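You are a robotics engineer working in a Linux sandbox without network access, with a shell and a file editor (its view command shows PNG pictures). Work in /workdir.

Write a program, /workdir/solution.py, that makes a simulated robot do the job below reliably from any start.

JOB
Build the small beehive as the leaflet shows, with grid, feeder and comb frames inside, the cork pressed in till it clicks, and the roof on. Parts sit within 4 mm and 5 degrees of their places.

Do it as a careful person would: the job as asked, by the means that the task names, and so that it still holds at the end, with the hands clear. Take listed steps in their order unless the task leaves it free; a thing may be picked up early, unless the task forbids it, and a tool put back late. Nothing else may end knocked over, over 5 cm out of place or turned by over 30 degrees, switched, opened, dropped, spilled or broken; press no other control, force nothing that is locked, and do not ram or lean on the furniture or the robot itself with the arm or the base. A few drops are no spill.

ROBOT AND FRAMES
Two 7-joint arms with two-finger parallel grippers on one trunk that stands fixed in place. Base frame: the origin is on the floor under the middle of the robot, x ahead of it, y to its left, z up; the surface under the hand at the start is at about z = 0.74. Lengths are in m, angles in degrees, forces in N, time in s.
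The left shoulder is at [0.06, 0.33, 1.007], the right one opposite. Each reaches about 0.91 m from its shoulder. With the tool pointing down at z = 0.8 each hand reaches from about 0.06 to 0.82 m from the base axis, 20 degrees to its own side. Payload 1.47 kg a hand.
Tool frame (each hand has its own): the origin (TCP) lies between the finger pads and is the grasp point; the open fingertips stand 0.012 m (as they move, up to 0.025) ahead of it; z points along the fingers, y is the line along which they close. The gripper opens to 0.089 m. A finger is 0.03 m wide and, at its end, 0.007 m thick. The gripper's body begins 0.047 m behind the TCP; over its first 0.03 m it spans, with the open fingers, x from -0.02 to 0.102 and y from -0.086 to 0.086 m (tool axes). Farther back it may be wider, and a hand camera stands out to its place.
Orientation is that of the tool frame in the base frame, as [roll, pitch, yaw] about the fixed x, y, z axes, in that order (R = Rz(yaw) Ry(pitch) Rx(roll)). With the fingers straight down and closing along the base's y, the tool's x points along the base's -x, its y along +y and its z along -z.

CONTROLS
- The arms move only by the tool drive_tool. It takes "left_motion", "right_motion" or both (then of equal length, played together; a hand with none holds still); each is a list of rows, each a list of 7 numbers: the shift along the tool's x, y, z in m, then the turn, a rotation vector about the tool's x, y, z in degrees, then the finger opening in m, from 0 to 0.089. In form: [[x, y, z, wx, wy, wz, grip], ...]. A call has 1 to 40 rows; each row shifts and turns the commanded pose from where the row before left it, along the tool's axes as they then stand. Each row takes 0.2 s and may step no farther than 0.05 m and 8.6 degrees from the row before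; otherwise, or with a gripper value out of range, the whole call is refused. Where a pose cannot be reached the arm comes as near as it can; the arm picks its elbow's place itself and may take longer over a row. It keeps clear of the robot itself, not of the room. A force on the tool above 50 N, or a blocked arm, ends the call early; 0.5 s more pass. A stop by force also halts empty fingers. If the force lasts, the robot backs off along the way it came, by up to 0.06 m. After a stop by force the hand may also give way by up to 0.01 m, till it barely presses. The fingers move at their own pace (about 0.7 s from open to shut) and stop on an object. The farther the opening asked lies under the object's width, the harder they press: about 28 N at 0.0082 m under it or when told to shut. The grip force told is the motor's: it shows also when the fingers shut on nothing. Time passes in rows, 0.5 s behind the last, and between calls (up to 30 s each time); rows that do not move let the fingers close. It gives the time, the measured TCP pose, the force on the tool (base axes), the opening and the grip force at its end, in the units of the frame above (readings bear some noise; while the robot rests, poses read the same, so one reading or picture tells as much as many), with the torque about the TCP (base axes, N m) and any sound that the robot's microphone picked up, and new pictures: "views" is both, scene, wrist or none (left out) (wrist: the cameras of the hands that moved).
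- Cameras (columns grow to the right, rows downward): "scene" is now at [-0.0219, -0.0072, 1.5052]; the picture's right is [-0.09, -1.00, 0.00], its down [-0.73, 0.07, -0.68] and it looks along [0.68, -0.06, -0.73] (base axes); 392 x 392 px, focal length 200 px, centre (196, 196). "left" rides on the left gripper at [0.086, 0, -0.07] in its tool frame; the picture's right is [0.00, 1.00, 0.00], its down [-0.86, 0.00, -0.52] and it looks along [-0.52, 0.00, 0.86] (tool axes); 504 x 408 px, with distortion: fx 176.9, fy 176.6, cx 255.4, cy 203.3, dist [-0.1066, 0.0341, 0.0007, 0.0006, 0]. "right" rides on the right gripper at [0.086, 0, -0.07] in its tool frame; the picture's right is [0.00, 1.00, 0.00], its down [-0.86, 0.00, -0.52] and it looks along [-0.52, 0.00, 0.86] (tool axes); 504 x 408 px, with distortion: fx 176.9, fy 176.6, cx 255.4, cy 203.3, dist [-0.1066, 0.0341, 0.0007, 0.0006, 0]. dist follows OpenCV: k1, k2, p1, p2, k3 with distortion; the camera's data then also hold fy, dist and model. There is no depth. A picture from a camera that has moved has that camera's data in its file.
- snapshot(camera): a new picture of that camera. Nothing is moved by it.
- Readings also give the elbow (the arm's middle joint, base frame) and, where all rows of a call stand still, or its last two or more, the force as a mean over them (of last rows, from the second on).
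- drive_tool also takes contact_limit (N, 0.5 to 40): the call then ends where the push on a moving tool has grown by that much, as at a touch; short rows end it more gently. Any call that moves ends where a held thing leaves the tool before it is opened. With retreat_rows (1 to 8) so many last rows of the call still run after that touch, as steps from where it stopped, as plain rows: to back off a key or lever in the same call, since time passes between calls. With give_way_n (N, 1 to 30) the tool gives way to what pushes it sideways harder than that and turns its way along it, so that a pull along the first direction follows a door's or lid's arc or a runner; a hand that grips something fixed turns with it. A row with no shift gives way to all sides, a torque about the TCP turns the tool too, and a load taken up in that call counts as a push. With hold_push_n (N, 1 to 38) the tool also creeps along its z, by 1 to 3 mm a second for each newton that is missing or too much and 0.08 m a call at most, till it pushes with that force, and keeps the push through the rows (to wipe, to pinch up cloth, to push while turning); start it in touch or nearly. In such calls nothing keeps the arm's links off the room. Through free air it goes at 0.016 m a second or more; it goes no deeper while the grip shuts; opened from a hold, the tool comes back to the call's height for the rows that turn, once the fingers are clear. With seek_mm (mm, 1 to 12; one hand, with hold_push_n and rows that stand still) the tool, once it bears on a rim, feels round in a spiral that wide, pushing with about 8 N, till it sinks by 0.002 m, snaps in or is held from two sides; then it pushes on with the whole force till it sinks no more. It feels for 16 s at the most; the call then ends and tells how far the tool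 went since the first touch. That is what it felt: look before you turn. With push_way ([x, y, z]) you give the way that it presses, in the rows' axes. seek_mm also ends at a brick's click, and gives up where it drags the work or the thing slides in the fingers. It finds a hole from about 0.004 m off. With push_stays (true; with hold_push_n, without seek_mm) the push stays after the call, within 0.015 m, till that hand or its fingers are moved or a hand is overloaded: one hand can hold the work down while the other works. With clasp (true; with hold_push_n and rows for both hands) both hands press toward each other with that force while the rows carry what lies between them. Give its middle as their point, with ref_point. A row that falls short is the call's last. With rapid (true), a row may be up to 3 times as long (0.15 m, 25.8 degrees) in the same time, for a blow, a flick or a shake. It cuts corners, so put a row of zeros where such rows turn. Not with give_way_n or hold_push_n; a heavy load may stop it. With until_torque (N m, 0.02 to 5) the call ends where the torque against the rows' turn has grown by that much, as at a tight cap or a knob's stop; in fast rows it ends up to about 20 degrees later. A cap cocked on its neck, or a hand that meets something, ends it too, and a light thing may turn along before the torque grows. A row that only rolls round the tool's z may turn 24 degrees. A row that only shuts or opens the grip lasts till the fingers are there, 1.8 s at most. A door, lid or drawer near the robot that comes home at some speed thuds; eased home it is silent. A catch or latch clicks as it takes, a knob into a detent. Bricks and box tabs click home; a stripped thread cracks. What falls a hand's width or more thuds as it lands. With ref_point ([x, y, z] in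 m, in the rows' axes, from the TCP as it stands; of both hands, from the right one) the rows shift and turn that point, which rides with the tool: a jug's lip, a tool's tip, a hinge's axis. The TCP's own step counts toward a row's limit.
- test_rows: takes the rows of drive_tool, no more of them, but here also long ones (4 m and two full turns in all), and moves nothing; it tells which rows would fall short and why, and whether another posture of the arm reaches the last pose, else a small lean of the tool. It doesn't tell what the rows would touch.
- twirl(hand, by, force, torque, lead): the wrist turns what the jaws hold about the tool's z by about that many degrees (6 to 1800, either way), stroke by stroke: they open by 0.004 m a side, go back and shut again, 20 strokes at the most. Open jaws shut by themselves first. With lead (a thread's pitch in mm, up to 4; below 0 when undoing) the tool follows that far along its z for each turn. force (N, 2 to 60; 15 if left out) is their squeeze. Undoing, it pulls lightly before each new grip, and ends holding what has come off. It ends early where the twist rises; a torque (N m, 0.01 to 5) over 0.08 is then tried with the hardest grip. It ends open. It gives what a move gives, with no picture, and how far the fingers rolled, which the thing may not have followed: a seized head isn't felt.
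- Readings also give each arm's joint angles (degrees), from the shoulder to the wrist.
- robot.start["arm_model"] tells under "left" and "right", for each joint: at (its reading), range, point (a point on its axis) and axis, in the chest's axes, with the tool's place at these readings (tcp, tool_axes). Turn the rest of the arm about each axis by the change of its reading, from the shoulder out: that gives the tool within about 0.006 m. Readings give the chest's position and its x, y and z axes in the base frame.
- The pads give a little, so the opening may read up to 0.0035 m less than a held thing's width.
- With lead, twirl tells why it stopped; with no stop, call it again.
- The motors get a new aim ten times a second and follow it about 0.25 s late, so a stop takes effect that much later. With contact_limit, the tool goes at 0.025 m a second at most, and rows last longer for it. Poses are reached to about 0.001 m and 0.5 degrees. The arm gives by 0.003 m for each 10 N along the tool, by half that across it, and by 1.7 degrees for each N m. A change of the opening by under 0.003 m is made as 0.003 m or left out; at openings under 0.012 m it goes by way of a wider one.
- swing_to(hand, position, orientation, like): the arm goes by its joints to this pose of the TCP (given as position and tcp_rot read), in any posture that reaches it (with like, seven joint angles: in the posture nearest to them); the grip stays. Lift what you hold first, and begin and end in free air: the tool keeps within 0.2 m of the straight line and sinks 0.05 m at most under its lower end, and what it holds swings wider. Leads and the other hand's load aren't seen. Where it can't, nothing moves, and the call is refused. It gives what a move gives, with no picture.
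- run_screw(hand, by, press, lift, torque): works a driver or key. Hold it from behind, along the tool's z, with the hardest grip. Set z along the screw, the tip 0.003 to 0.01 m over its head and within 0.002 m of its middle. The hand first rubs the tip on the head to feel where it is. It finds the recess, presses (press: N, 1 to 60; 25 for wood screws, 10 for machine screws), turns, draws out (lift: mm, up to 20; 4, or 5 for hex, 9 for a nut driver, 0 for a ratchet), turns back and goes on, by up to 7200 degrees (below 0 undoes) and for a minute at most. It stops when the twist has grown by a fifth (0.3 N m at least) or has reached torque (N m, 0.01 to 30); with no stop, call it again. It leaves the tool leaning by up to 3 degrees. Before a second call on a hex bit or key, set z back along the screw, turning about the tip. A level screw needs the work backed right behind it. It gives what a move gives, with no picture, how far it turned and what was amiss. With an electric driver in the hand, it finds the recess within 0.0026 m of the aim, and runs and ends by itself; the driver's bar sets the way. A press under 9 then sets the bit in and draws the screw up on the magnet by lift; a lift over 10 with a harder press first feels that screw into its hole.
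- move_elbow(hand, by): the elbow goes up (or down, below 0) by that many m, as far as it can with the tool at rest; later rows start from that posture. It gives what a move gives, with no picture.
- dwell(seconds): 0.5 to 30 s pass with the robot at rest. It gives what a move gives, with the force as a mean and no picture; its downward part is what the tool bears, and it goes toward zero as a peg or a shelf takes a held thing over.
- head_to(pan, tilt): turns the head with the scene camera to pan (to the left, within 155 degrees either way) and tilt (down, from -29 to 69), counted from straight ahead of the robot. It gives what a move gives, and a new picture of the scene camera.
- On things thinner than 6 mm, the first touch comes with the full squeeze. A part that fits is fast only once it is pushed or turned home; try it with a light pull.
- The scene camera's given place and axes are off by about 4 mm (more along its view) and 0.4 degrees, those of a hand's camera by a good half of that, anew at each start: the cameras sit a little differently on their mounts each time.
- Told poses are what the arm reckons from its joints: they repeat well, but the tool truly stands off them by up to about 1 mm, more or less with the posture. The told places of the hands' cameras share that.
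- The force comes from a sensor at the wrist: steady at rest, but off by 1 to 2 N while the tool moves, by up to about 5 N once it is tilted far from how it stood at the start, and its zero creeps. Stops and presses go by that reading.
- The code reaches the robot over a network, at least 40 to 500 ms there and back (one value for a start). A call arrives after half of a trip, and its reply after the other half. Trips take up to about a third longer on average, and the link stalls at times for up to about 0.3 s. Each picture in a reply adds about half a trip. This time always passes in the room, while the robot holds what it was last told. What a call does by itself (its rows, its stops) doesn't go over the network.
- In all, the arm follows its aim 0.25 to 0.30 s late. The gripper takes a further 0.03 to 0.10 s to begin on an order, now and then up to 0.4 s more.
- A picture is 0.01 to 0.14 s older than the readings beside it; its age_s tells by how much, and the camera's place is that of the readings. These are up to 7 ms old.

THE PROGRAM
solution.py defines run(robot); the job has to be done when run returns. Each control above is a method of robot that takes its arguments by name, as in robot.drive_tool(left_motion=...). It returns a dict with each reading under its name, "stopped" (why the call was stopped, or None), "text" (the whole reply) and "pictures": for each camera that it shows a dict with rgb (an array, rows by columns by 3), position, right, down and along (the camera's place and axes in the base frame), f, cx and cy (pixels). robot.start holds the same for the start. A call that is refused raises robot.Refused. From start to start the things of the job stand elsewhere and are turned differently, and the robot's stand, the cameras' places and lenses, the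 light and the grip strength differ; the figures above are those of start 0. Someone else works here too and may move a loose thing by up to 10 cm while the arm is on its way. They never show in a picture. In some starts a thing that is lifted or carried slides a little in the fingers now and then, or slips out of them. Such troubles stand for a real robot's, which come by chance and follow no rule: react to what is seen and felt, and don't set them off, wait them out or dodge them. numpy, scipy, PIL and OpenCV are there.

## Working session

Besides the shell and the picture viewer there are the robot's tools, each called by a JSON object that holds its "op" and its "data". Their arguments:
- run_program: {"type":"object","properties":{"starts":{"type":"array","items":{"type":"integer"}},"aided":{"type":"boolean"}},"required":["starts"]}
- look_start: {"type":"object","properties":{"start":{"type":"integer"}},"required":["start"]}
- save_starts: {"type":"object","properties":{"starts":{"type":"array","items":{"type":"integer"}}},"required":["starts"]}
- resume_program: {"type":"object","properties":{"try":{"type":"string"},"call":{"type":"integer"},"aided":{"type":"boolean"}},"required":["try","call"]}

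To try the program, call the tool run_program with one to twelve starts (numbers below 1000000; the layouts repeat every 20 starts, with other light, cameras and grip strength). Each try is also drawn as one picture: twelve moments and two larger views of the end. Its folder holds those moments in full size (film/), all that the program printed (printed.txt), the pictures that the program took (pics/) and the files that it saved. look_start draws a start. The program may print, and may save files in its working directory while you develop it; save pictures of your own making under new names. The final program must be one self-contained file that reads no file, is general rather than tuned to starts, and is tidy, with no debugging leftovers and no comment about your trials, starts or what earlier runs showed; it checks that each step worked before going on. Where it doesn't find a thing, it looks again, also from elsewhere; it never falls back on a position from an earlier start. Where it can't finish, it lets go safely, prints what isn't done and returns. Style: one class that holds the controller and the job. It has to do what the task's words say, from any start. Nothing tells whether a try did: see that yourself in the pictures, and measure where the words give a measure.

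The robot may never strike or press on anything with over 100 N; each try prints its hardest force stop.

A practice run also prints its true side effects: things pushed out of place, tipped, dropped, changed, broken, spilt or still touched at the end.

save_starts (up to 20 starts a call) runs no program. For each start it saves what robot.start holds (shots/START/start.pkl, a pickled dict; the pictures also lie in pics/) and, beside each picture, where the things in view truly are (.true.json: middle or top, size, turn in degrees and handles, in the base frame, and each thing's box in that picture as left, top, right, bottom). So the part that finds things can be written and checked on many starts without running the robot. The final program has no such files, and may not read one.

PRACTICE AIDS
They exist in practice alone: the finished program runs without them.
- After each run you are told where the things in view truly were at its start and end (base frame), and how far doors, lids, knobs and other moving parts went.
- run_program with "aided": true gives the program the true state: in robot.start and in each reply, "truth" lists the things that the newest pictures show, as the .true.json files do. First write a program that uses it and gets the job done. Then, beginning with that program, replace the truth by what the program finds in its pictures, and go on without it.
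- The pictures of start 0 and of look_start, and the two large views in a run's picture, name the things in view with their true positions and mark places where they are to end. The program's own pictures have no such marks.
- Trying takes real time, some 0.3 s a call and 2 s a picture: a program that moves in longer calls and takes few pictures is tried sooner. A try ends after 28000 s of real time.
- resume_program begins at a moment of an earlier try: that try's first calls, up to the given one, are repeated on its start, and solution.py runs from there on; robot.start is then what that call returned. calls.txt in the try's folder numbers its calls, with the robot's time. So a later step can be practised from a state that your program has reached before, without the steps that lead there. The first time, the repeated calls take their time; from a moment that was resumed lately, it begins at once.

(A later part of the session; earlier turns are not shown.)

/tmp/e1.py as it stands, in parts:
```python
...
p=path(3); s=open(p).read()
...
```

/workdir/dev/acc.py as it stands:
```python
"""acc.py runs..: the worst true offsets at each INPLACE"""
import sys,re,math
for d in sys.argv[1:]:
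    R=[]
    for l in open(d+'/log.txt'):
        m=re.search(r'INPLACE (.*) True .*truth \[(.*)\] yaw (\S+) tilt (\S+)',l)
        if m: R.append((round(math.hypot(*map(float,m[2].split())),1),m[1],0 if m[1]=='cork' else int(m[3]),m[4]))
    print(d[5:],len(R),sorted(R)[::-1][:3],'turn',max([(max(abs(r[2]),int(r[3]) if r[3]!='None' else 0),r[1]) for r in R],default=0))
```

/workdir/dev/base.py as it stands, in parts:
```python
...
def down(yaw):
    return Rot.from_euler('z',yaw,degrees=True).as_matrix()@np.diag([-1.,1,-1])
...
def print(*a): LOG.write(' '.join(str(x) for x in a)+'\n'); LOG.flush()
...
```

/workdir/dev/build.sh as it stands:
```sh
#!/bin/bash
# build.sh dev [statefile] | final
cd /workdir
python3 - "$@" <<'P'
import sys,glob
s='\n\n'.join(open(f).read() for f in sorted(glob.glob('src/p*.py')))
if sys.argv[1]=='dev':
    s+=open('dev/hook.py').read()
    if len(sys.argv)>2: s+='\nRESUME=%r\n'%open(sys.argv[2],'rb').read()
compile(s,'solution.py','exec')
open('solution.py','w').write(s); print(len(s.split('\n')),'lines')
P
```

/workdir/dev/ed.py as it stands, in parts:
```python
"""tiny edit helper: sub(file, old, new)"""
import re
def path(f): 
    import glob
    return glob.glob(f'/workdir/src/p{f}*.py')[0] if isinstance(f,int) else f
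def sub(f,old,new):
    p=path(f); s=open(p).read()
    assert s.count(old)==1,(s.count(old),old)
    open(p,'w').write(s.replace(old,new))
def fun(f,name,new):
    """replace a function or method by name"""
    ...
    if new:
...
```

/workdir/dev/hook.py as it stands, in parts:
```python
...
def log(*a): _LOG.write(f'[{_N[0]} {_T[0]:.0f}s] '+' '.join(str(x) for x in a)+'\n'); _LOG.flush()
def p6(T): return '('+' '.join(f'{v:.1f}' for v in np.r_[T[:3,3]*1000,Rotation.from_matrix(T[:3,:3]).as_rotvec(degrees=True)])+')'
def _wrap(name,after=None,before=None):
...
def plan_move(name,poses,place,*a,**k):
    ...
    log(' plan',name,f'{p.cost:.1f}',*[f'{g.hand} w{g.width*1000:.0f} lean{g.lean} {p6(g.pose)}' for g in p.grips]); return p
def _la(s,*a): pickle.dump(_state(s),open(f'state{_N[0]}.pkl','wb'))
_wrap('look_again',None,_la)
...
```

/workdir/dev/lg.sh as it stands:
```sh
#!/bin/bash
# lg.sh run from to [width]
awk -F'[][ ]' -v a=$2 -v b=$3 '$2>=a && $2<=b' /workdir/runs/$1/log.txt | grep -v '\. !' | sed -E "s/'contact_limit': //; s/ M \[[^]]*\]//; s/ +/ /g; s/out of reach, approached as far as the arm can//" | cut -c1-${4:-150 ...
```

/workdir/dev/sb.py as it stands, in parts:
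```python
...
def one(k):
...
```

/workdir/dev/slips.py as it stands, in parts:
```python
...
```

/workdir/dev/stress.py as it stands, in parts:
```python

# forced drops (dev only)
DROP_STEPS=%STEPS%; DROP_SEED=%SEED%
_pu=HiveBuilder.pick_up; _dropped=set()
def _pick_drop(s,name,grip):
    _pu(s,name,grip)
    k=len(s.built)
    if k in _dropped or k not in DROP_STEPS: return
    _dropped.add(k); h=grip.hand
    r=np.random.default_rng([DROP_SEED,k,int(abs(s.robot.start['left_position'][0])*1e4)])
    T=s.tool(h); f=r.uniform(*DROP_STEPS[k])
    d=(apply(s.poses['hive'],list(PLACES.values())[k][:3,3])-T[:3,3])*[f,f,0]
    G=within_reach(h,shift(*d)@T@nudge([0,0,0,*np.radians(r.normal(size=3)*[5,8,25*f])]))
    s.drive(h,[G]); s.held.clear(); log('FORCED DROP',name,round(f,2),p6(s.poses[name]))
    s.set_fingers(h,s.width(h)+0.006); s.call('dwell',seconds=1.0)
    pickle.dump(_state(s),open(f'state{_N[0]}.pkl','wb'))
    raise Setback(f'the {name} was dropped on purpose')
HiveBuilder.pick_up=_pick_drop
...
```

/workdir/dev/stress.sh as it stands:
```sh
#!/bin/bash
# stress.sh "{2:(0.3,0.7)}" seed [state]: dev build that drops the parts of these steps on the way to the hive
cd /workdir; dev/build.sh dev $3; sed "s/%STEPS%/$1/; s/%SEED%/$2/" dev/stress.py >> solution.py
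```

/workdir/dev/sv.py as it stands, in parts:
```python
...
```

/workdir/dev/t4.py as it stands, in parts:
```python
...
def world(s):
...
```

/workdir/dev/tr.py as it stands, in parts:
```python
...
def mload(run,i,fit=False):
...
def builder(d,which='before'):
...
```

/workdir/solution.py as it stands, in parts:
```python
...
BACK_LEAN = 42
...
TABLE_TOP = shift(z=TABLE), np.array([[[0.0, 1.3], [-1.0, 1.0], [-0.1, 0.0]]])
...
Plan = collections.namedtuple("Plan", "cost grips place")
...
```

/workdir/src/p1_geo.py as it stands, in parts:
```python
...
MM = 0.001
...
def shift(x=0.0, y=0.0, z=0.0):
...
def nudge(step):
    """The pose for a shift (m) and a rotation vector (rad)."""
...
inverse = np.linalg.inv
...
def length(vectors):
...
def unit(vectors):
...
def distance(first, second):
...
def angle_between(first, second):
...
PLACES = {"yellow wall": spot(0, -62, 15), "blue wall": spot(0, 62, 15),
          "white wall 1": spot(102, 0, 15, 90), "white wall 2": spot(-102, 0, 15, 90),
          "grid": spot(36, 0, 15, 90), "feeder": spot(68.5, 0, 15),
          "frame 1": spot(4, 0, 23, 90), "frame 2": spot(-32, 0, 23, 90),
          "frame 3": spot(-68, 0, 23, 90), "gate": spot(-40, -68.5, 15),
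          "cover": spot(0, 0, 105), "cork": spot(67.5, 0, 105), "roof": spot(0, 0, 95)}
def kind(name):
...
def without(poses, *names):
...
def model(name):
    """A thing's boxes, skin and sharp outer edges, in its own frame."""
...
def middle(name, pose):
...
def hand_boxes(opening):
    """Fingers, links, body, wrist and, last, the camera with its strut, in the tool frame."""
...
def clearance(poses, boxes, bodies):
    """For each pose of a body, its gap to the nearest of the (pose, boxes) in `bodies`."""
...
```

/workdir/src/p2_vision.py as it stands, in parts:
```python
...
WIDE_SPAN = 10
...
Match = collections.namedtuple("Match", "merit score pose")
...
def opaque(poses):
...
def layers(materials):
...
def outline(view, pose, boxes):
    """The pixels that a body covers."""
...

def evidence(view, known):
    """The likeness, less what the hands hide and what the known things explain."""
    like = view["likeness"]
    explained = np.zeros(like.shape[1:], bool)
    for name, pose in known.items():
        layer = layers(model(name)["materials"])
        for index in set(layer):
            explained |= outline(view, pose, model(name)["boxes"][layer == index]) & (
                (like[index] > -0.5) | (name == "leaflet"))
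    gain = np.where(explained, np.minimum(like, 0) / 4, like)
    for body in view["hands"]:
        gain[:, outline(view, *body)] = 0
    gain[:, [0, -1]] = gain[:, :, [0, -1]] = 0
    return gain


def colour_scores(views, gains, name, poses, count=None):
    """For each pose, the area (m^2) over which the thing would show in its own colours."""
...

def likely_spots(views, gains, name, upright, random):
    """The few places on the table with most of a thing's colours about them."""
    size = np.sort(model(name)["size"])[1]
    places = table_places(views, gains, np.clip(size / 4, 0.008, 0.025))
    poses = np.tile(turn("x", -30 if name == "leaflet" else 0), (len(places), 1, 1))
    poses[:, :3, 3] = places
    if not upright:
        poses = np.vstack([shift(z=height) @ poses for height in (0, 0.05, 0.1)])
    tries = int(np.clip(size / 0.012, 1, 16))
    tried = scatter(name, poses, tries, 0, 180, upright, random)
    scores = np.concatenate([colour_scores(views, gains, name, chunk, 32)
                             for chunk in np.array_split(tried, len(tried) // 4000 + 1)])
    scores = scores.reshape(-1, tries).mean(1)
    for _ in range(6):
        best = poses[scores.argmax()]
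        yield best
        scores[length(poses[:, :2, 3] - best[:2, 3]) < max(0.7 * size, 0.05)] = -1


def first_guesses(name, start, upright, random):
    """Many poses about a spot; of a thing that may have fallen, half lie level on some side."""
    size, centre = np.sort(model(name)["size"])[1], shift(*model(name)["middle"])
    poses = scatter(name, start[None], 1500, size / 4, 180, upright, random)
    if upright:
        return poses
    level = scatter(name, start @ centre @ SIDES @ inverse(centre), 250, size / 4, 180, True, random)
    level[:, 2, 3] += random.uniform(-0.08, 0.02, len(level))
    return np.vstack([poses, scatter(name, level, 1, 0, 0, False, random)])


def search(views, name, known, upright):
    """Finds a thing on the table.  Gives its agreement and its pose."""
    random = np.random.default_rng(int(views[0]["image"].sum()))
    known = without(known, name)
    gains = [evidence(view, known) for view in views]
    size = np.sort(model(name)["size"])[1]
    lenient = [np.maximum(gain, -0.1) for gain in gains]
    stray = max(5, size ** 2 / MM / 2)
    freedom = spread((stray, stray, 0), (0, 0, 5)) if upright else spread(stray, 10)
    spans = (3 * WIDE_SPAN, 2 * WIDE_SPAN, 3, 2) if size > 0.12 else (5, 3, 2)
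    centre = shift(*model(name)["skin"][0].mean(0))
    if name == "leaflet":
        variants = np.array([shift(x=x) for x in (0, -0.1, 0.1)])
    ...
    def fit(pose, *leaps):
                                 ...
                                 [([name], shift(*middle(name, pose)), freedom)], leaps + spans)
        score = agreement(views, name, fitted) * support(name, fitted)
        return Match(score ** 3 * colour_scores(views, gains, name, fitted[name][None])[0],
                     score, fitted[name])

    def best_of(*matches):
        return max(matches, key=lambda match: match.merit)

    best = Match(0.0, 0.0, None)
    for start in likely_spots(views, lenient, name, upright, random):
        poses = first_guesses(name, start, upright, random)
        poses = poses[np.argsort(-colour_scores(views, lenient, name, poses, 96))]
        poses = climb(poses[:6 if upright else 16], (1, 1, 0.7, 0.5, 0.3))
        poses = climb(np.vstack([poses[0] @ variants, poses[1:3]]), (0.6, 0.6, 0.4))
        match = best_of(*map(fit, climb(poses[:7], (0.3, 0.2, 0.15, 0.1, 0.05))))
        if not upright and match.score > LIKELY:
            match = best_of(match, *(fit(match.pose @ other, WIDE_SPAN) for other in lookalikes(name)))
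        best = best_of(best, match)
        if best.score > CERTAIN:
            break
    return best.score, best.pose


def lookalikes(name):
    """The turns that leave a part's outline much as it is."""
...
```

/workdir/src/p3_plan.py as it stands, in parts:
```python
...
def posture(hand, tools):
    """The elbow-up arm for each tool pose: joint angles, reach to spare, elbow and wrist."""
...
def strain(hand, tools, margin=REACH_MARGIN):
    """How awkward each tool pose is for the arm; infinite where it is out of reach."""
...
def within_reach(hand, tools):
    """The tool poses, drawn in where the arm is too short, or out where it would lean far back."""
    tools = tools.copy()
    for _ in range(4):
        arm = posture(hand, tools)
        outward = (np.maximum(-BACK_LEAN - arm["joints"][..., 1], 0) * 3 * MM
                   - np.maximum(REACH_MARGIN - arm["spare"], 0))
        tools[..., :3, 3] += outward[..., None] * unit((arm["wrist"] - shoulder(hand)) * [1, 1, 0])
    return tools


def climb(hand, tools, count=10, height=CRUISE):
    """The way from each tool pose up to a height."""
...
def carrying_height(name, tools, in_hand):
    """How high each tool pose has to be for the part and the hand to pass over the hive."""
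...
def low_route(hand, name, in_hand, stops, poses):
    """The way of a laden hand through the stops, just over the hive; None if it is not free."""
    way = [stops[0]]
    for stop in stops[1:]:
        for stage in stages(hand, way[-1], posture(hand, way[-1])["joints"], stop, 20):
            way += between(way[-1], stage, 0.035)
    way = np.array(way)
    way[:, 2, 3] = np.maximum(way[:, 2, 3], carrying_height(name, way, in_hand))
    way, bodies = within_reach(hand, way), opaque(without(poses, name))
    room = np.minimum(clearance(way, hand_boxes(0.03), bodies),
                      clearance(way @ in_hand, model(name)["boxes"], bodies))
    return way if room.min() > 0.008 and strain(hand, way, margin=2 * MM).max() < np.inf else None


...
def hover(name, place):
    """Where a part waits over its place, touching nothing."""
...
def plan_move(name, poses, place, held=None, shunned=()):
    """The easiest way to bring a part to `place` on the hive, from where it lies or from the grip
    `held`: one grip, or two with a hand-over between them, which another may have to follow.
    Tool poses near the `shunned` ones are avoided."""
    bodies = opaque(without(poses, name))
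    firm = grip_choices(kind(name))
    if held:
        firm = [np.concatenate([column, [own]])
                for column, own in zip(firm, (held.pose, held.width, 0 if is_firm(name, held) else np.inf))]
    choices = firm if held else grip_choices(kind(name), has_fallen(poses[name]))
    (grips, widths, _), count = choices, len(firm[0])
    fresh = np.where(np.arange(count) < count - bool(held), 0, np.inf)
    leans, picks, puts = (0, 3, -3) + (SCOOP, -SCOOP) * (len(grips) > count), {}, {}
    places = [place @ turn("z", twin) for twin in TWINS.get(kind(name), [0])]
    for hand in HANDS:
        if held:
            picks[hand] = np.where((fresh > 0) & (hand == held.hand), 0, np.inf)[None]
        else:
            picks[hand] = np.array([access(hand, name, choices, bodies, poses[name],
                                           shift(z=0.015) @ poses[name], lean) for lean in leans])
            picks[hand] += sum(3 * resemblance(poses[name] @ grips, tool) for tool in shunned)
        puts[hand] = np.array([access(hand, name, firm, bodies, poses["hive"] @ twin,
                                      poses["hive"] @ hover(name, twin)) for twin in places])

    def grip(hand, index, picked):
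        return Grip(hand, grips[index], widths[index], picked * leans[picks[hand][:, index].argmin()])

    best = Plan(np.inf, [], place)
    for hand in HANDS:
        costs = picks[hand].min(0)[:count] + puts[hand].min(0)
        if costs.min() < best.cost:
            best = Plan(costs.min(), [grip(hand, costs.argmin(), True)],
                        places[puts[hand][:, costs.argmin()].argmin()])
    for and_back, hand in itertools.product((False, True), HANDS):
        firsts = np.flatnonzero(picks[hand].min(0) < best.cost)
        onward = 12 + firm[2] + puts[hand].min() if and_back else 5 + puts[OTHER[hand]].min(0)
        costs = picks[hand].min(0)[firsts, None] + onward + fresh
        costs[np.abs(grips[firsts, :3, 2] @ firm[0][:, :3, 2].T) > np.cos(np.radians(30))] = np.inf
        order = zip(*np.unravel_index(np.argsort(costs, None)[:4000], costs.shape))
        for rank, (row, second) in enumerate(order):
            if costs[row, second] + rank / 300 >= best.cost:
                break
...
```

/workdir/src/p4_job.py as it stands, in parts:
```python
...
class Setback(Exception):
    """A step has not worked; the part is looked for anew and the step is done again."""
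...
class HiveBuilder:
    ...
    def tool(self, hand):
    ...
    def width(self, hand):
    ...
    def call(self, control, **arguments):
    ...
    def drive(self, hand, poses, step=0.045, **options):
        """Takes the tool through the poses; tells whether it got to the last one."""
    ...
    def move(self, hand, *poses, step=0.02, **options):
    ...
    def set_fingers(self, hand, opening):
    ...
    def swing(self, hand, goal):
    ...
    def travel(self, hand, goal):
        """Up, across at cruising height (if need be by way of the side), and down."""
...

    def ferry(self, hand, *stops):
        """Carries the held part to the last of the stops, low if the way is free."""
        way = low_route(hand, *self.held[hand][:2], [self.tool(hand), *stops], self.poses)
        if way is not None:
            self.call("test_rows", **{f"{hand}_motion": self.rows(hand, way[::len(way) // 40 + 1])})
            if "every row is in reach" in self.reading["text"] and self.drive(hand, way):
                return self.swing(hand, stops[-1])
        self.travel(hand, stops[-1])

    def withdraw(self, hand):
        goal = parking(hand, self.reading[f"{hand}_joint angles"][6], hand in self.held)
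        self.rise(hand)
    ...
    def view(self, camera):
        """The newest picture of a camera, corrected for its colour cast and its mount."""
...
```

```bash
cd /workdir/dev; export OMP_NUM_THREADS=1 OPENBLAS_NUM_THREADS=1 PYTHONPATH=.:$PYTHONPATH; python3 - <<'E'
from ed import *
fun(4,'ferry','''
    def ferry(self, hand, *stops):
        """Carries the held part to the last of the stops, low if the way is free."""
        way = low_route(hand, *self.held[hand][:2], [self.tool(hand), *stops], self.poses)
        if way is None or not self.drive(hand, way):
            self.travel(hand, stops[-1])
            return
        if np.abs(posture(hand, way[-1])["joints"] - self.reading[f"{hand}_joint angles"]).max() > 12:
            self.swing(hand, way[-1])
        self.move(hand, stops[-1])
''')
s=open('hook.py').read()
s=s.replace("def _la(s,*a)","""_lr=low_route
def low_route(hand,*a):
    w=_lr(hand,*a); log(' route',None if w is None else len(w)); return w
_wrap('swing',None,lambda s,h,g:distance(s.tool(h),g)<0.004 and angle_between(s.tool(h),g)<3 and log(' drift',(posture(h,g)['joints']-s.reading[h+'_joint angles']).round()))
def _la(s,*a)""")
open('hook.py','w').write(s)
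open('stress.py','w').write('''
# forced drops (dev only)
DROP_STEPS=%STEPS%; DROP_SEED=%SEED%
_fe=HiveBuilder.ferry; _dropped=set()
def _ferry_drop(s,h,*stops):
    k=len(s.built); name=s.held[h][0]
    if k in _dropped or k not in DROP_STEPS or (name=='gate' and len(stops)<2): return _fe(s,h,*stops)
    _dropped.add(k)
    r=np.random.default_rng([DROP_SEED,k,int(abs(s.robot.start['left_position'][0])*1e4)]); f=r.uniform(*DROP_STEPS[k])
    way=low_route(h,*s.held[h][:2],[s.tool(h),*stops],s.poses)
    if way is None: return _fe(s,h,*stops)
    s.drive(h,way[:int(f*len(way))+1]); s.held.clear(); log('FORCED DROP',name,round(f,2),p6(s.poses[name]))
    s.set_fingers(h,s.width(h)+0.006); s.call('dwell',seconds=1.0)
    raise Setback(f'the {name} was dropped on purpose')
HiveBuilder.ferry=_ferry_drop
''')
E
cat > t10.py <<'E'
from t4 import *
from multiprocessing import Pool
def one(s):
    T=world(s); line=f'{s}: '; left=list(PLACES)
    for slot,place in PLACES.items():
        c=[n for n in left if kind(n)==kind(slot) and n in T]
        if not c or slot=='gate': continue
        pl={n:plan_move(n,T,place) for n in c}; n=min(pl,key=lambda n:pl[n].cost); p=pl[n]; left.remove(n)
        if len(p.grips)==1:
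            g=p.grips[0]; a=T[n]@g.pose; a=climb(g.hand,a,height=carrying_height(n,a,inverse(g.pose)))[-1]
            w=low_route(g.hand,n,inverse(g.pose),[a,within_reach(g.hand,shift(z=.012)@T['hive']@hover(n,p.place)@g.pose)],T)
            line+=f"{n[:2]}{'-' if w is None else len(w)} "
        T[n]=T['hive']@p.place
    return line
with Pool(2) as P:
    for x in P.imap(one,[0,1,3,5,6,9,15,16,17,19]): print(x)
for r,i in(('024_start8',62),('024_start9',60)):
    d=mload(r,i+1); b=builder(d); t=time.time(); p=plan_move('cover',b.poses,PLACES['cover']); print(round(p.cost,1),[(g.hand,g.lean,p6(g.pose)) for g in p.grips],round(time.time()-t))
E
python3 t10.py
```

```text
0: ye34 bl41 wh21 wh19 gr19 fe22 fr17 fr17 fr19 co34 co10 ro43 
1: ye10 bl10 wh15 wh21 gr59 fe15 fr15 fr20 fr21 co11 co22 ro- 
3: ye9 bl10 wh19 wh57 gr19 fe7 fr19 fr19 fr18 co13 
5: ye13 bl9 wh16 wh53 gr17 fe13 fr16 fr16 fr15 co16 co12 
6: ye10 bl10 wh17 wh57 gr54 fe15 fr17 fr16 fr- co11 co61 ro- 
9: ye13 bl10 wh56 wh18 gr54 fe57 fr57 fr18 fr18 co13 ro- 
15: ye37 bl40 wh21 wh19 gr19 fe15 fr19 fr20 fr19 co38 co29 ro43 
16: ye41 bl41 wh22 wh22 gr22 fe37 fr22 fr22 fr22 co33 co13 ro43 
17: ye10 bl10 wh21 wh21 gr19 fe15 fr21 fr21 fr19 co11 co17 ro- 
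19: ye9 bl10 wh57 wh18 gr54 fe38 fr57 fr57 fr- co13 co34 ro16 
17.1 [('right', 38, array([  9.4, -76.8,   3. , -88.7, -17.7,  17.7])), ('left', 0, array([   5.4,   -0. ,   36.2, -178.5,    0. ,   23.5]))] 2
16.6 [('right', 38, array([   9.4,   76.8,    3. ,  -22.9, -114.9,  114.9])), ('left', 0, array([  0. ,   0. ,  33.5, 127.3, 127.3,  -0. ]))] 2
```

```bash
cd /workdir/dev; export OMP_NUM_THREADS=1 OPENBLAS_NUM_THREADS=1 PYTHONPATH=.:$PYTHONPATH; python3 - <<'E'
from ed import *
sub(3,'''    way, bodies = within_reach(hand, way), opaque(without(poses, name))
    room = np.minimum(clearance(way, hand_boxes(0.03), bodies),
                      clearance(way @ in_hand, model(name)["boxes"], bodies))
    return way if room.min() > 0.008 and strain(hand, way, margin=2 * MM).max() < np.inf else None
''','''    bodies = opaque(without(poses, name))
    for lift in (0, 0.025, 0.05):
        tools = within_reach(hand, shift(z=lift) @ way)
        room = np.minimum(clearance(tools, hand_boxes(0.03), bodies),
                          clearance(tools @ in_hand, model(name)["boxes"], bodies))
        if room.min() > 0.008 and strain(hand, tools, margin=2 * MM).max() < np.inf:
            return tools
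    return None
''')
sub(3,'''        costs = picks[hand].min(0)[:count] + puts[hand].min(0)
        if costs.min() < best.cost:
            best = Plan(costs.min(), [grip(hand, costs.argmin(), True)],
                        places[puts[hand][:, costs.argmin()].argmin()])
''','''        rolls = posture(hand, np.array([poses[name], *poses["hive"] @ places])[:, None]
                        @ firm[0])["joints"][..., 6]
        costs = picks[hand].min(0)[:count] + puts[hand] + ((rolls[1:] - rolls[0]) / 250) ** 2
        twin, index = np.unravel_index(costs.argmin(), costs.shape)
        if costs.min() < best.cost:
            best = Plan(costs.min(), [grip(hand, index, True)], places[twin])
''')
sub(3,'''        outward = (np.maximum(-BACK_LEAN - arm''','''        outward = (np.maximum(1 - BACK_LEAN - arm''')
E
python3 t10.py; cd ..; dev/stress.sh "{k:(0.2,0.9) for k in (9,10,11,12)}" 2
```

```text
0: ye34 bl41 wh20 wh20 gr19 fe15 fr21 fr20 fr19 co34 co10 ro11 
1: ye10 bl10 wh21 wh21 gr21 fe15 fr19 fr21 fr19 co11 co8 ro16 
3: ye9 bl10 wh19 wh19 gr19 fe7 fr19 fr19 fr19 co13 
5: ye13 bl9 wh17 wh15 gr17 fe13 fr17 fr16 fr16 co16 co8 
6: ye10 bl10 wh17 wh18 gr18 fe17 fr18 fr16 fr16 co11 co7 ro21 
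9: ye13 bl10 wh18 wh17 gr18 fe17 fr18 fr17 fr17 co13 ro11 
15: ye38 bl40 wh19 wh19 gr19 fe19 fr19 fr20 fr19 co37 co10 ro11 
16: ye41 bl41 wh22 wh22 gr22 fe10 fr22 fr22 fr22 co33 co13 ro11 
17: ye10 bl10 wh21 wh21 gr19 fe15 fr20 fr21 fr21 co11 co6 ro17 
19: ye9 bl10 wh18 wh16 gr18 fe7 fr18 fr16 fr16 co13 co13 ro16 
17.1 [('right', 38, array([  9.4, -76.8,   3. , -88.7, -17.7,  17.7])), ('left', 0, array([   5.4,   -0. ,   36.2, -178.5,    0. ,   23.5]))] 2
16.6 [('right', 38, array([   9.4,   76.8,    3. ,  -22.9, -114.9,  114.9])), ('left', 0, array([  0. ,   0. ,  33.5, 127.3, 127.3,  -0. ]))] 2
1921 lines
```

{"op": "run_program", "data": {"starts": [3,8,9], "aided": true}}

```text
start 3: the program ran to its end; ended at 1543 s after 741 calls; force stops 0; side effects: none; picture: runs/025_start3/film.png
truly, at the start (base frame, m): hive floor middle [0.5, -0.196, 0.807], turned -89.0 degrees; yellow hive wall middle [0.561, 0.059, 0.8], turned -89.0 degrees; blue hive wall middle [0.624, 0.06, 0.8], turned -89.0 degrees; white hive wall middle [0.49, 0.172, 0.8], turned -89.0 degrees; white hive wall middle [0.492, 0.024, 0.8], turned -89.0 degrees; red queen grid middle [0.424, 0.171, 0.799], turned -89.0 degrees; comb frame middle [0.426, 0.023, 0.796], turned -89.0 degrees; comb frame middle [0.358, 0.17, 0.796], turned -89.0 degrees; comb frame middle [0.36, 0.022, 0.796], turned -89.0 degrees; green entrance gate middle [0.664, 0.2, 0.75], turned 163.0 degrees; bee feeder middle [0.329, -0.247, 0.782], turned -67.0 degrees; inner cover middle [0.324, -0.519, 0.753], turned -92.0 degrees; hive roof middle [0.56, -0.49, 0.775], turned -112.0 degrees; cork middle [0.638, -0.262, 0.752], turned 176.0 degrees; panel board middle [0.491, 0.098,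 0.771], turned -89.0 degrees
truly, at the end (base frame, m): hive floor middle [0.501, -0.196, 0.807], turned -88.0 degrees; yellow hive wall middle [0.452, -0.196, 0.8], turned -88.0 degrees; white hive wall middle [0.52, -0.297, 0.8], turned -178.0 degrees; comb frame middle [0.516, -0.198, 0.804], turned -179.0 degrees; green entrance gate middle [0.435, -0.157, 0.788], turned -88.0 degrees; inner cover middle [0.516, -0.195, 0.858], turned -88.0 degrees; hive roof middle [0.56, -0.49, 0.775], turned -112.0 degrees; cork middle [0.55, -0.261, 0.863], turned -173.0 degrees
Setback: the gate was dropped on purpose.
Setback: the cover was dropped on purpose.
Setback: the cork was dropped on purpose.
Setback: the hive or the cork is not to be seen.
Setback: the hive or the cork is not to be seen.
Setback: the hive or the cork is not to be seen.
Setback: the hive or the cork is not to be seen.
Stopped: the cork could not be built in. Not done: cork, roof.

start 8: the program ran to its end; ended at 2058 s after 855 calls; force stops 0; side effects: none; picture: runs/025_start8/film.png
truly, at the start (base frame, m): hive floor middle [0.642, -0.154, 0.807], turned 104.0 degrees; yellow hive wall middle [0.627, 0.14, 0.8], turned -86.0 degrees; blue hive wall middle [0.691, 0.144, 0.8], turned -86.0 degrees; white hive wall middle [0.55, 0.249, 0.8], turned -86.0 degrees; white hive wall middle [0.561, 0.101, 0.8], turned -86.0 degrees; red queen grid middle [0.485, 0.244, 0.799], turned -86.0 degrees; comb frame middle [0.495, 0.097, 0.796], turned -86.0 degrees; comb frame middle [0.419, 0.24, 0.796], turned -86.0 degrees; comb frame middle [0.429, 0.092, 0.796], turned -86.0 degrees; green entrance gate middle [0.653, 0.401, 0.745], turned -66.0 degrees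; bee feeder middle [0.453, -0.052, 0.782], turned -120.0 degrees; inner cover middle [0.47, -0.436, 0.753], turned 93.0 degrees; hive roof middle [0.698, -0.433, 0.775], turned -172.0 degrees; cork middle [0.413, -0.169, 0.752], turned -138.0 degrees; panel board middle [0.556, 0.175, 0.771], turned -86.0 degrees
truly, at the end (base frame, m): hive floor middle [0.607, -0.15, 0.807], turned 105.0 degrees; blue hive wall middle [0.535, -0.169, 0.8], turned 105.0 degrees; white hive wall middle [0.567, -0.055, 0.8], turned -165.0 degrees; inner cover middle [0.592, -0.153, 0.858], turned 105.0 degrees; hive roof middle [0.698, -0.433, 0.775], turned -172.0 degrees; cork middle [0.521, -0.115, 0.863], turned -137.0 degrees
Setback: the frame 3 has left the fingers.
Setback: the gate was dropped on purpose.
Setback: the cover was dropped on purpose.
Setback: the cork was dropped on purpose.
Setback: the hive or the cork is not to be seen.
Setback: the hive or the cork is not to be seen.
Setback: the hive or the cork is not to be seen.
Setback: the hive or the cork is not to be seen.
Stopped: the cork could not be built in. Not done: cork, roof.

start 9: the program ran to its end; ended at 1617 s after 743 calls; force stops 0; side effects: none; picture: runs/025_start9/film.png
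truly, at the start (base frame, m): hive floor middle [0.509, -0.044, 0.807], turned -98.0 degrees; yellow hive wall middle [0.551, 0.249, 0.8], turned -100.0 degrees; blue hive wall middle [0.613, 0.238, 0.8], turned -100.0 degrees; white hive wall middle [0.503, 0.373, 0.8], turned -100.0 degrees; white hive wall middle [0.477, 0.228, 0.8], turned -100.0 degrees; red queen grid middle [0.438, 0.385, 0.799], turned -100.0 degrees; comb frame middle [0.412, 0.239, 0.796], turned -100.0 degrees; comb frame middle [0.373, 0.397, 0.796], turned -100.0 degrees; comb frame middle [0.347, 0.251, 0.796], turned -100.0 degrees; green entrance gate middle [0.695, 0.349, 0.754], turned 152.0 degrees; bee feeder middle [0.345, -0.067, 0.782], turned -7.0 degrees; inner cover middle [0.39, -0.361, 0.753], turned -70.0 degrees; hive roof middle [0.594, -0.383, 0.775], turned 92.0 degrees; cork middle [0.668, -0.023, 0.752], turned 84.0 degrees; panel board middle [0.49, 0.301, 0.771], turned -100.0 degrees
truly, at the end (base frame, m): hive floor middle [0.509, -0.045, 0.807], turned -98.0 degrees; yellow hive wall middle [0.462, -0.039, 0.8], turned -98.0 degrees; white hive wall middle [0.51, -0.148, 0.8], turned 172.0 degrees; white hive wall middle [0.538, 0.054, 0.8], turned 172.0 degrees; green entrance gate middle [0.452, 0.003, 0.788], turned -98.0 degrees; inner cover middle [0.524, -0.046, 0.858], turned -98.0 degrees; hive roof middle [0.594, -0.383, 0.775], turned 92.0 degrees; cork middle [0.566, -0.084, 0.863], turned 90.0 degrees; panel board middle [0.49, 0.301, 0.771], turned -100.0 degrees
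Setback: the gate was dropped on purpose.
Setback: the cover has left the fingers.
Setback: the cork was dropped on purpose.
Setback: the hive or the cork is not to be seen.
Setback: the hive or the cork is not to be seen.
Setback: the hive or the cork is not to be seen.
Setback: the hive or the cork is not to be seen.
Stopped: the cork could not be built in. Not done: cork, roof.
```

```bash
cd /workdir; grep -h 'drift' runs/025*/log.txt | head -8; grep -c 'route None' runs/025*/log.txt; for s in 3 8 9; do grep -m1 'find m.* cork False' runs/025_start$s/log.txt;  grep -h 'FORCED DROP cork' runs/025_start$s/log.txt; done; cd dev; export OMP_NUM_THREADS=1 OPENBLAS_NUM_THREADS=1 PYTHONPATH=.:$PYTHONPATH; i=$(grep -m1 'find m.* cork False' ../runs/025_start9/log.txt | sed -E 's/.*find m([0-9]+).*/\1/'); python3 zp.py 025_start9 $i cork 55 "566 -84 863 0 0 0"
```

```text
[110 231s]  drift [-19.  -0.  19.  -0.   0.   0.  -0.]
[172 337s]  drift [-18.   0.  18.  -0.   0.   0.  -0.]
[234 439s]  drift [-18.  -0.  18.   0.  -0.  -0.   0.]
[404 774s]  drift [ 24.  -3. -30.   1.  13.  -3.  -8.]
[482 922s]  drift [ 16.  -0. -16.   0.   1.   0.  -1.]
[44 130s]  drift [-18.  -4.  36.  -1. -25.   1.  11.]
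[78 202s]  drift [ 21.  -5. -37.   0.  29.  -1. -13.]
[111 271s]  drift [-11.  -0.  15.  -1.  -7.   0.   4.]
runs/025_start3/log.txt:0
runs/025_start8/log.txt:0
runs/025_start9/log.txt:0
[545 1041s]  find m69 cork False  
[512 986s] FORCED DROP cork 0.62 (549.2 -262.0 894.7 -0.1 0.3 -150.7)
[659 1492s]  find m77 cork False  
[626 1426s] FORCED DROP cork 0.57 (520.7 -115.3 895.7 -0.3 0.0 165.6)
[547 1098s]  find m69 cork False  
[513 1035s] FORCED DROP cork 0.66 (566.2 -83.4 895.7 0.2 0.1 76.0)
0.8435643564356435 1.0 [0.00026178] [0.00095853] [0. 1. 0.]
```

View /workdir/view/a.png

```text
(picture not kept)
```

```bash
cd /workdir/dev; export OMP_NUM_THREADS=1 OPENBLAS_NUM_THREADS=1 PYTHONPATH=.:$PYTHONPATH; python3 - <<'E'
from ed import *
fun(2,'evidence','''
def evidence(view, known):
    """The likeness, less what the hands hide and what the known things explain as well."""
    like = view["likeness"]
    explained = np.full(like.shape[1:], -1, like.dtype)
    for name, pose in known.items():
        layer = layers(model(name)["materials"])
        for index in set(layer):
            covered = outline(view, pose, model(name)["boxes"][layer == index])
            explained[covered] = np.maximum(explained[covered],
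                                            1 if name == "leaflet" else like[index][covered])
    gain = np.where(explained > np.maximum(like - 0.4, -0.5), np.minimum(like, 0) / 4, like)
    for body in view["hands"]:
        gain[:, outline(view, *body)] = 0
    gain[:, [0, -1]] = gain[:, :, [0, -1]] = 0
    return gain
''')
sub(2,'for height in (0, 0.05, 0.1)]','for height in (0, 0.05, 0.11)]')
E
cat >> cases.txt <<'E'
025_start3 69 cork
025_start8 77 cork
025_start9 69 cork
024_start8 62 cover
024_start3 49 gate
024_start11 67 gate
E
python3 sb.py 18 19 20; python3 - <<'E'
from ed import *
sub(2,'''    known = without(known, name)
    gains =''','''    former, known = known.get(name), without(known, name)
    gains =''')
sub(2,'''    best = Match(0.0, 0.0, None)
    for start in likely_spots(views, lenient, name, upright, random):
''','''    below = [] if upright or former is None else [landing(name, former, known)]
    best = best_of(Match(0.0, 0.0, None), *(fit(pose, WIDE_SPAN) for pose in below))
    for start in itertools.chain(below, likely_spots(views, lenient, name, upright, random)):
''')
sub(2,'''def first_guesses(''','''def landing(name, pose, known):
    """Where a part first touches something if it sinks straight down."""
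    poses = np.array([shift(z=-drop) for drop in np.arange(0, 0.5, 0.002)]) @ pose
    return poses[np.argmax(clearance(poses, model(name)["cores"], opaque(known) + [TABLE_TOP]) < MM)]


def first_guesses(''')
E
python3 sb.py
```

```text
18 025_start3 69 cork: 0.36 [257, 488, 750, 6, -16, 118] 14s
19 025_start8 77 cork: 0.91 [521, -113, 863, 1, 1, -83] 17s
20 025_start9 69 cork: 0.67 [566, -87, 866, -67, 20, 73] 10s
0 021_start6 1 white wall 1: 0.88 [505, -38, 871, -97, -97, -40] 5s
1 021_start6 4 white wall 1: 0.89 [505, -38, 871, -96, -98, -39] 10s
2 021_start6 11 white wall 1: 0.85 [504, -38, 872, -97, -97, -40] 5s
3 021_start6 14 white wall 1: 0.88 [505, -38, 871, -96, -98, -40] 5s
4 019_start19 14 white wall 1: 0.86 [474, -14, 799, -136, 95, -15] 5s
5 019_start19 17 white wall 1: 0.88 [436, -14, 799, 97, 139, 20] 5s
6 019_start6 14 white wall 1: 0.92 [552, 4, 759, -70, -69, 68] 5s
7 020_start0 4 yellow wall: 0.79 [624, -34, 798, 10, 19, 120] 7s
8 020_start0 7 yellow wall: 0.81 [624, -35, 798, 11, 20, 119] 7s
9 020_start0 46 frame 1: 0.66 [461, 171, 796, 0, 0, 81] 6s
10 020_start0 55 frame 1: 0.84 [357, 81, 755, 91, -46, -39] 6s
11 020_start0 68 frame 1: 0.72 [383, 97, 756, 94, -45, -37] 6s
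12 020_start0 71 frame 1: 0.66 [416, 116, 756, 90, -39, -39] 6s
13 020_start0 58 frame 3: 0.74 [708, 134, 798, -176, 17, 25] 9s
14 020_start5 4 yellow wall: 0.81 [560, 88, 799, -36, 36, -88] 6s
15 020_start5 7 yellow wall: 0.81 [560, 88, 799, -36, 37, -87] 7s
16 020_start11 75 cork: 0.65 [604, -43, 860, -45, -39, 7] 18s
17 020_start9 79 cork: 0.76 [381, -266, 753, -2, 0, -75] 4s
18 025_start3 69 cork: 0.86 [551, -260, 861, -16, -1, 173] 4s
19 025_start8 77 cork: 0.91 [521, -113, 863, 1, 0, -11] 4s
20 025_start9 69 cork: 0.82 [566, -85, 864, -2, -1, 76] 4s
21 024_start8 62 cover: 0.87 [446, -293, 755, 61, 169, 0] 8s
22 024_start3 49 gate: 0.72 [509, -66, 761, -49, 81, -48] 10s
23 024_start11 67 gate: 0.46 [735, -338, 754, 25, -106, -107] 21s
```

```bash
cd /workdir/dev; export OMP_NUM_THREADS=1 OPENBLAS_NUM_THREADS=1 PYTHONPATH=.:$PYTHONPATH; python3 zp.py 024_start11 67 gate 55 "735.5 -332.7 744.7 28.0 -79.8 -120.0" "735, -338, 754, 25, -106, -107"
```

```text
0.7194163860830527 0.9690600603245112 [0.00842858] [0.00879822] [ 0.26 -0.29  0.92]
0.5102286401925391 0.8947214663163352 [0.00925004] [0.00975668] [0.11 0.02 0.99]
```

View /workdir/view/a.png

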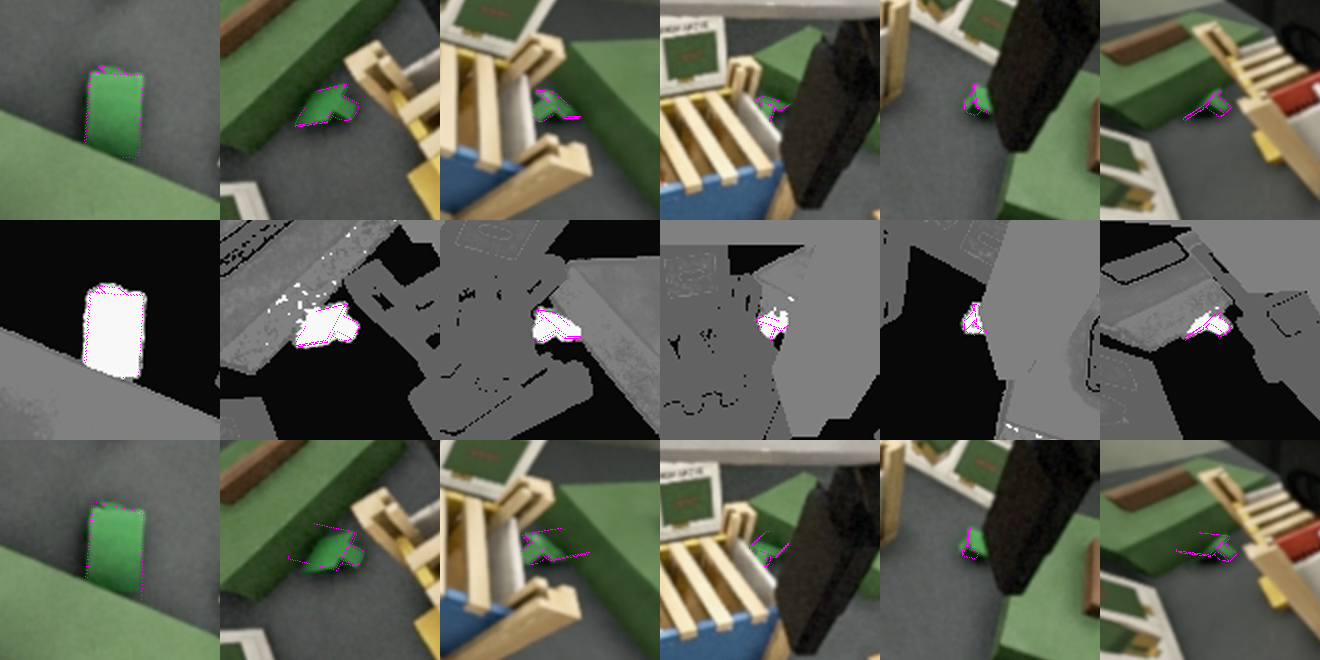

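```bash
cd /workdir/dev; export OMP_NUM_THREADS=1 OPENBLAS_NUM_THREADS=1 PYTHONPATH=.:$PYTHONPATH; python3 - <<'E'
from ed import *
sub(2,'''def first_guesses(''','''def resting(name, pose, known):
    """The part tipped onto those faces of its hull that are most nearly turned down."""
    normals = np.unique(ConvexHull(model(name)["corners"]).equations[:, :3].round(2), axis=0)
    normals, centre = unit(normals) @ pose[:3, :3].T, shift(*middle(name, pose))
    for normal in normals[np.argsort(normals[:, 2])[:3]]:
        tipping = nudge([0, 0, 0.02, *unit(np.cross([0, 0, 1], normal)) * np.arccos(-normal[2])])
        yield landing(name, centre @ tipping @ inverse(centre) @ pose, known)


def first_guesses(''')
sub(2,'''for other in lookalikes(name)))
''','''for other in lookalikes(name)))
            match = best_of(match, *map(fit, resting(name, match.pose, known)))
''')
sub(2,'''def likely_spots(views, gains, name, upright, random):
    """The few places on the table with most of a thing's colours about them."""''','''def likely_spots(views, gains, name, upright, near, random):
    """The few places on the table with most of a thing's colours about them, rather `near`."""''')
sub(2,'''    scores = scores.reshape(-1, tries).mean(1)
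''','''    scores = scores.reshape(-1, tries).mean(1)
    for pose in near:
        scores *= 1 + 3 * np.exp(-(length(poses[:, :3, 3] - pose[:3, 3]) / 0.12) ** 2)
''')
sub(2,'likely_spots(views, lenient, name, upright, random)','likely_spots(views, lenient, name, upright, below, random)')
E
python3 sb.py 16 17 18 19 20 21 22 23;  python3 sv.py ../runs/02[23]_* | sed -E 's/hiv.*(cov)/\1/; s/fra.* / /'; ls ../runs/025_start{3,8,9}/state* | tr '\n' ' ' | sed 's#../runs/025_##g; s/.pkl//g; s/state//g'; grep -h 'STEP c' ../runs/025_start{3,8,9}/log.txt;  ls ../runs/024_start{8,9}/state4*
```

```text
16 020_start11 75 cork: 0.68 [604, -42, 860, -7, -50, -14] 5s
17 020_start9 79 cork: 0.76 [381, -266, 753, -2, 0, -75] 5s
18 025_start3 69 cork: 0.86 [551, -260, 861, -16, -1, 173] 4s
19 025_start8 77 cork: 0.91 [521, -113, 863, 1, 0, -11] 5s
20 025_start9 69 cork: 0.82 [566, -85, 864, -2, -1, 76] 5s
21 024_start8 62 cover: 0.87 [446, -293, 755, 61, 169, 0] 10s
22 024_start3 49 gate: 0.72 [509, -66, 761, -48, 80, -47] 11s
23 024_start11 67 gate: 0.46 [735, -338, 754, 25, -106, -107] 23s
022_start1: cov 0.89/0 fee 0.81/0 cor 0.87/0 gat 0.89/0  41s
022_start12: cov 0.89/0 fee 0.80/0 cor 0.84/0 gat 0.90/0  43s
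022_start13: cov 0.91/0 fee 0.82/0 cor 0.79/0 gat 0.92/0  40s
022_start14: cov 0.91/0 fee 0.83/0 cor 0.84/0 gat 0.84/0  38s
022_start6: cov 0.92/0 fee 0.80/0 cor 0.80/0 gat 0.91/0  35s
023_start15: cov 0.89/1 fee 0.78/0 cor 0.81/0 gat 0.91/0  34s
023_start16: cov 0.90/0 fee 0.80/0 cor 0.81/0 gat 0.99/0  39s
023_start17: cov 0.91/0 fee 0.87/0 cor 0.81/0 gat 0.86/0  33s
023_start18: cov 0.88/0 fee 0.80/0 cor 0.79/0 gat 0.89/0  37s
023_start19: cov 0.86/0 fee 0.78/0 cor 0.81/0 gat 0.84/0  73s
start3/129 start3/159 start3/190 start3/221 start3/252 start3/281 start3/311 start3/33 start3/344 start3/423 start3/439 start3/499 start3/514 start3/573 start3/629 start3/64 start3/685 start3/97 start8/130 start8/162 start8/193 start8/223 start8/255 start8/286 start8/299 start8/32 start8/381 start8/396 start8/459 start8/535 start8/550 start8/611 start8/628 start8/63 start8/687 start8/743 start8/799 start8/96 start9/129 start9/159 start9/190 start9/219 start9/252 start9/284 start9/315 start9/33 start9/347 start9/425 start9/438 start9/500 start9/515 start9/575 start9/631 start9/64 start9/687 start9/98 [423 804s] STEP cover cpu 103
[499 945s] STEP cork cpu 123
[535 1193s] STEP cover cpu 137
[611 1372s] STEP cork cpu 174
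[425 846s] STEP cover cpu 105
[500 991s] STEP cork cpu 126
../runs/024_start8/state447.pkl
../runs/024_start8/state462.pkl
../runs/024_start9/state408.pkl
../runs/024_start9/state424.pkl
../runs/024_start9/state465.pkl
```

```bash
cd /workdir/dev; export OMP_NUM_THREADS=1 OPENBLAS_NUM_THREADS=1 PYTHONPATH=.:$PYTHONPATH; python3 - <<'E'
from ed import *
fun(2,'resting','''
def resting(name, pose):
    """The part on the table, on those faces of its hull that are most nearly turned down."""
    normals = np.unique(ConvexHull(model(name)["corners"]).equations[:, :3].round(2), axis=0)
    normals, centre = unit(normals) @ pose[:3, :3].T, shift(*middle(name, pose))
    for normal in normals[np.argsort(normals[:, 2])[:3]]:
        tipping = nudge([0, 0, 0.02, *unit(np.cross([0, 0, 1], normal)) * np.arccos(-normal[2])])
        yield landing(name, centre @ tipping @ inverse(centre) @ pose, {})
''')
sub(2,'resting(name, match.pose, known)','resting(name, match.pose)')
E
python3 sb.py 22 23; cd ..; dev/stress.sh "{12:(0.3,0.7)}" 2 runs/024_start8/state462.pkl
```

```text
22 024_start3 49 gate: 0.72 [509, -66, 761, -48, 80, -47] 10s
23 024_start11 67 gate: 0.69 [736, -333, 745, 28, -80, -120] 9s
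1943 lines
```

{"op": "resume_program", "data": {"try": "024_start8", "call": 462, "aided": true}}

```text
start 8: the program ran to its end; ended at 1444 s after 170 calls; force stops 0; side effects: none; picture: runs/026_start8/film.png
truly, at the start (base frame, m): hive floor middle [0.642, -0.154, 0.807], turned 104.0 degrees; yellow hive wall middle [0.627, 0.14, 0.8], turned -86.0 degrees; blue hive wall middle [0.691, 0.144, 0.8], turned -86.0 degrees; white hive wall middle [0.55, 0.249, 0.8], turned -86.0 degrees; white hive wall middle [0.561, 0.101, 0.8], turned -86.0 degrees; red queen grid middle [0.485, 0.244, 0.799], turned -86.0 degrees; comb frame middle [0.495, 0.097, 0.796], turned -86.0 degrees; comb frame middle [0.419, 0.24, 0.796], turned -86.0 degrees; comb frame middle [0.429, 0.092, 0.796], turned -86.0 degrees; green entrance gate middle [0.653, 0.401, 0.745], turned -66.0 degrees; bee feeder middle [0.453, -0.052, 0.782], turned -120.0 degrees; inner cover middle [0.47, -0.436, 0.753], turned 93.0 degrees; hive roof middle [0.698, -0.433, 0.775], turned -172.0 degrees; cork middle [0.413, -0.169, 0.752], turned -138.0 degrees; panel board middle [0.556, 0.175, 0.771], turned -86.0 degrees
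truly, at the end (base frame, m): hive floor middle [0.608, -0.149, 0.807], turned 106.0 degrees; yellow hive wall middle [0.655, -0.135, 0.8], turned 106.0 degrees; blue hive wall middle [0.537, -0.168, 0.8], turned 106.0 degrees; white hive wall middle [0.622, -0.252, 0.8], turned -164.0 degrees; white hive wall middle [0.567, -0.054, 0.8], turned -165.0 degrees; red queen grid middle [0.585, -0.119, 0.799], turned -164.0 degrees; comb frame middle [0.594, -0.148, 0.804], turned -165.0 degrees; comb frame middle [0.613, -0.217, 0.804], turned -165.0 degrees; comb frame middle [0.603, -0.183, 0.804], turned -164.0 degrees; bee feeder middle [0.578, -0.089, 0.797], turned 106.0 degrees; inner cover middle [0.447, -0.293, 0.753], turned 140.0 degrees; hive roof middle [0.698, -0.433, 0.775], turned -172.0 degrees; cork middle [0.41, -0.166, 0.752], turned -140.0 degrees
Setback: the cover has moved.
Setback: the right hand was held up.
Setback: the cover has moved.
Setback: the cover has moved.
Setback: the cover has moved.
Stopped: the cover could not be built in. Not done: cover, cork, roof.
```

```bash
cd /workdir; dev/lg.sh 026_start8 28 110 200 | grep -vE 'find m[0-9]+ [^c]|swing|INPLACE|drive . 10 ' | head -40
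```

```text
[32 1079s] find m1 cork True (409.5 -165.2 752.0 0.0 0.0 177.2) 0.86
[32 1079s] find m1 cover True (446.2 -292.6 754.7 61.3 169.2 0.1) 0.89
[32 1079s] STEP cover cpu 36
[32 1079s] plan cover 17.0 right w6 lean38 (-9.4 -76.8 3.0 -88.7 17.7 -17.7) left w22 lean0 (5.4 -0.0 36.2 -178.5 0.0 23.5)
[35 1114s] m2 r | cover 0.87 (-0.1 2.8 0.3 1.7 0.5 -0.4) 
[35 1114s] SETBACK the cover has moved
[65 1174s] find m3 cork True (409.4 -165.1 752.0 0.0 0.0 177.1) 0.84
[65 1174s] find m3 cover True (446.3 -293.1 754.1 -61.2 -169.2 0.1) 0.87
[65 1174s] plan cover 17.0 right w6 lean38 (9.4 -76.8 3.0 -88.7 -17.7 17.7) left w22 lean0 (5.4 -0.0 36.2 -178.5 0.0 23.5)
[69 1196s] ! the right forearm leant on something, up to 28 N / stopped in row 1 (right hand): the arm was blocked (forearm on something outside); the commanded pose is now the measured one ['the righ
[69 1196s] SETBACK the right hand was held up
[99 1258s] find m4 cork True (409.3 -165.1 752.0 0.0 0.0 177.1) 0.86
[99 1258s] find m4 cover True (446.2 -293.2 753.9 61.2 169.3 -0.2) 0.87
[99 1258s] plan cover 17.6 right w6 lean38 (38.6 -77.8 3.0 -89.4 11.8 -11.8) left w22 lean0 (5.4 -0.0 36.2 -178.5 0.0 23.5)
[102 1275s] m5 r | cover 0.92 (0.5 3.0 0.3 1.4 0.1 0.2) 
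[102 1275s] SETBACK the cover has moved
```

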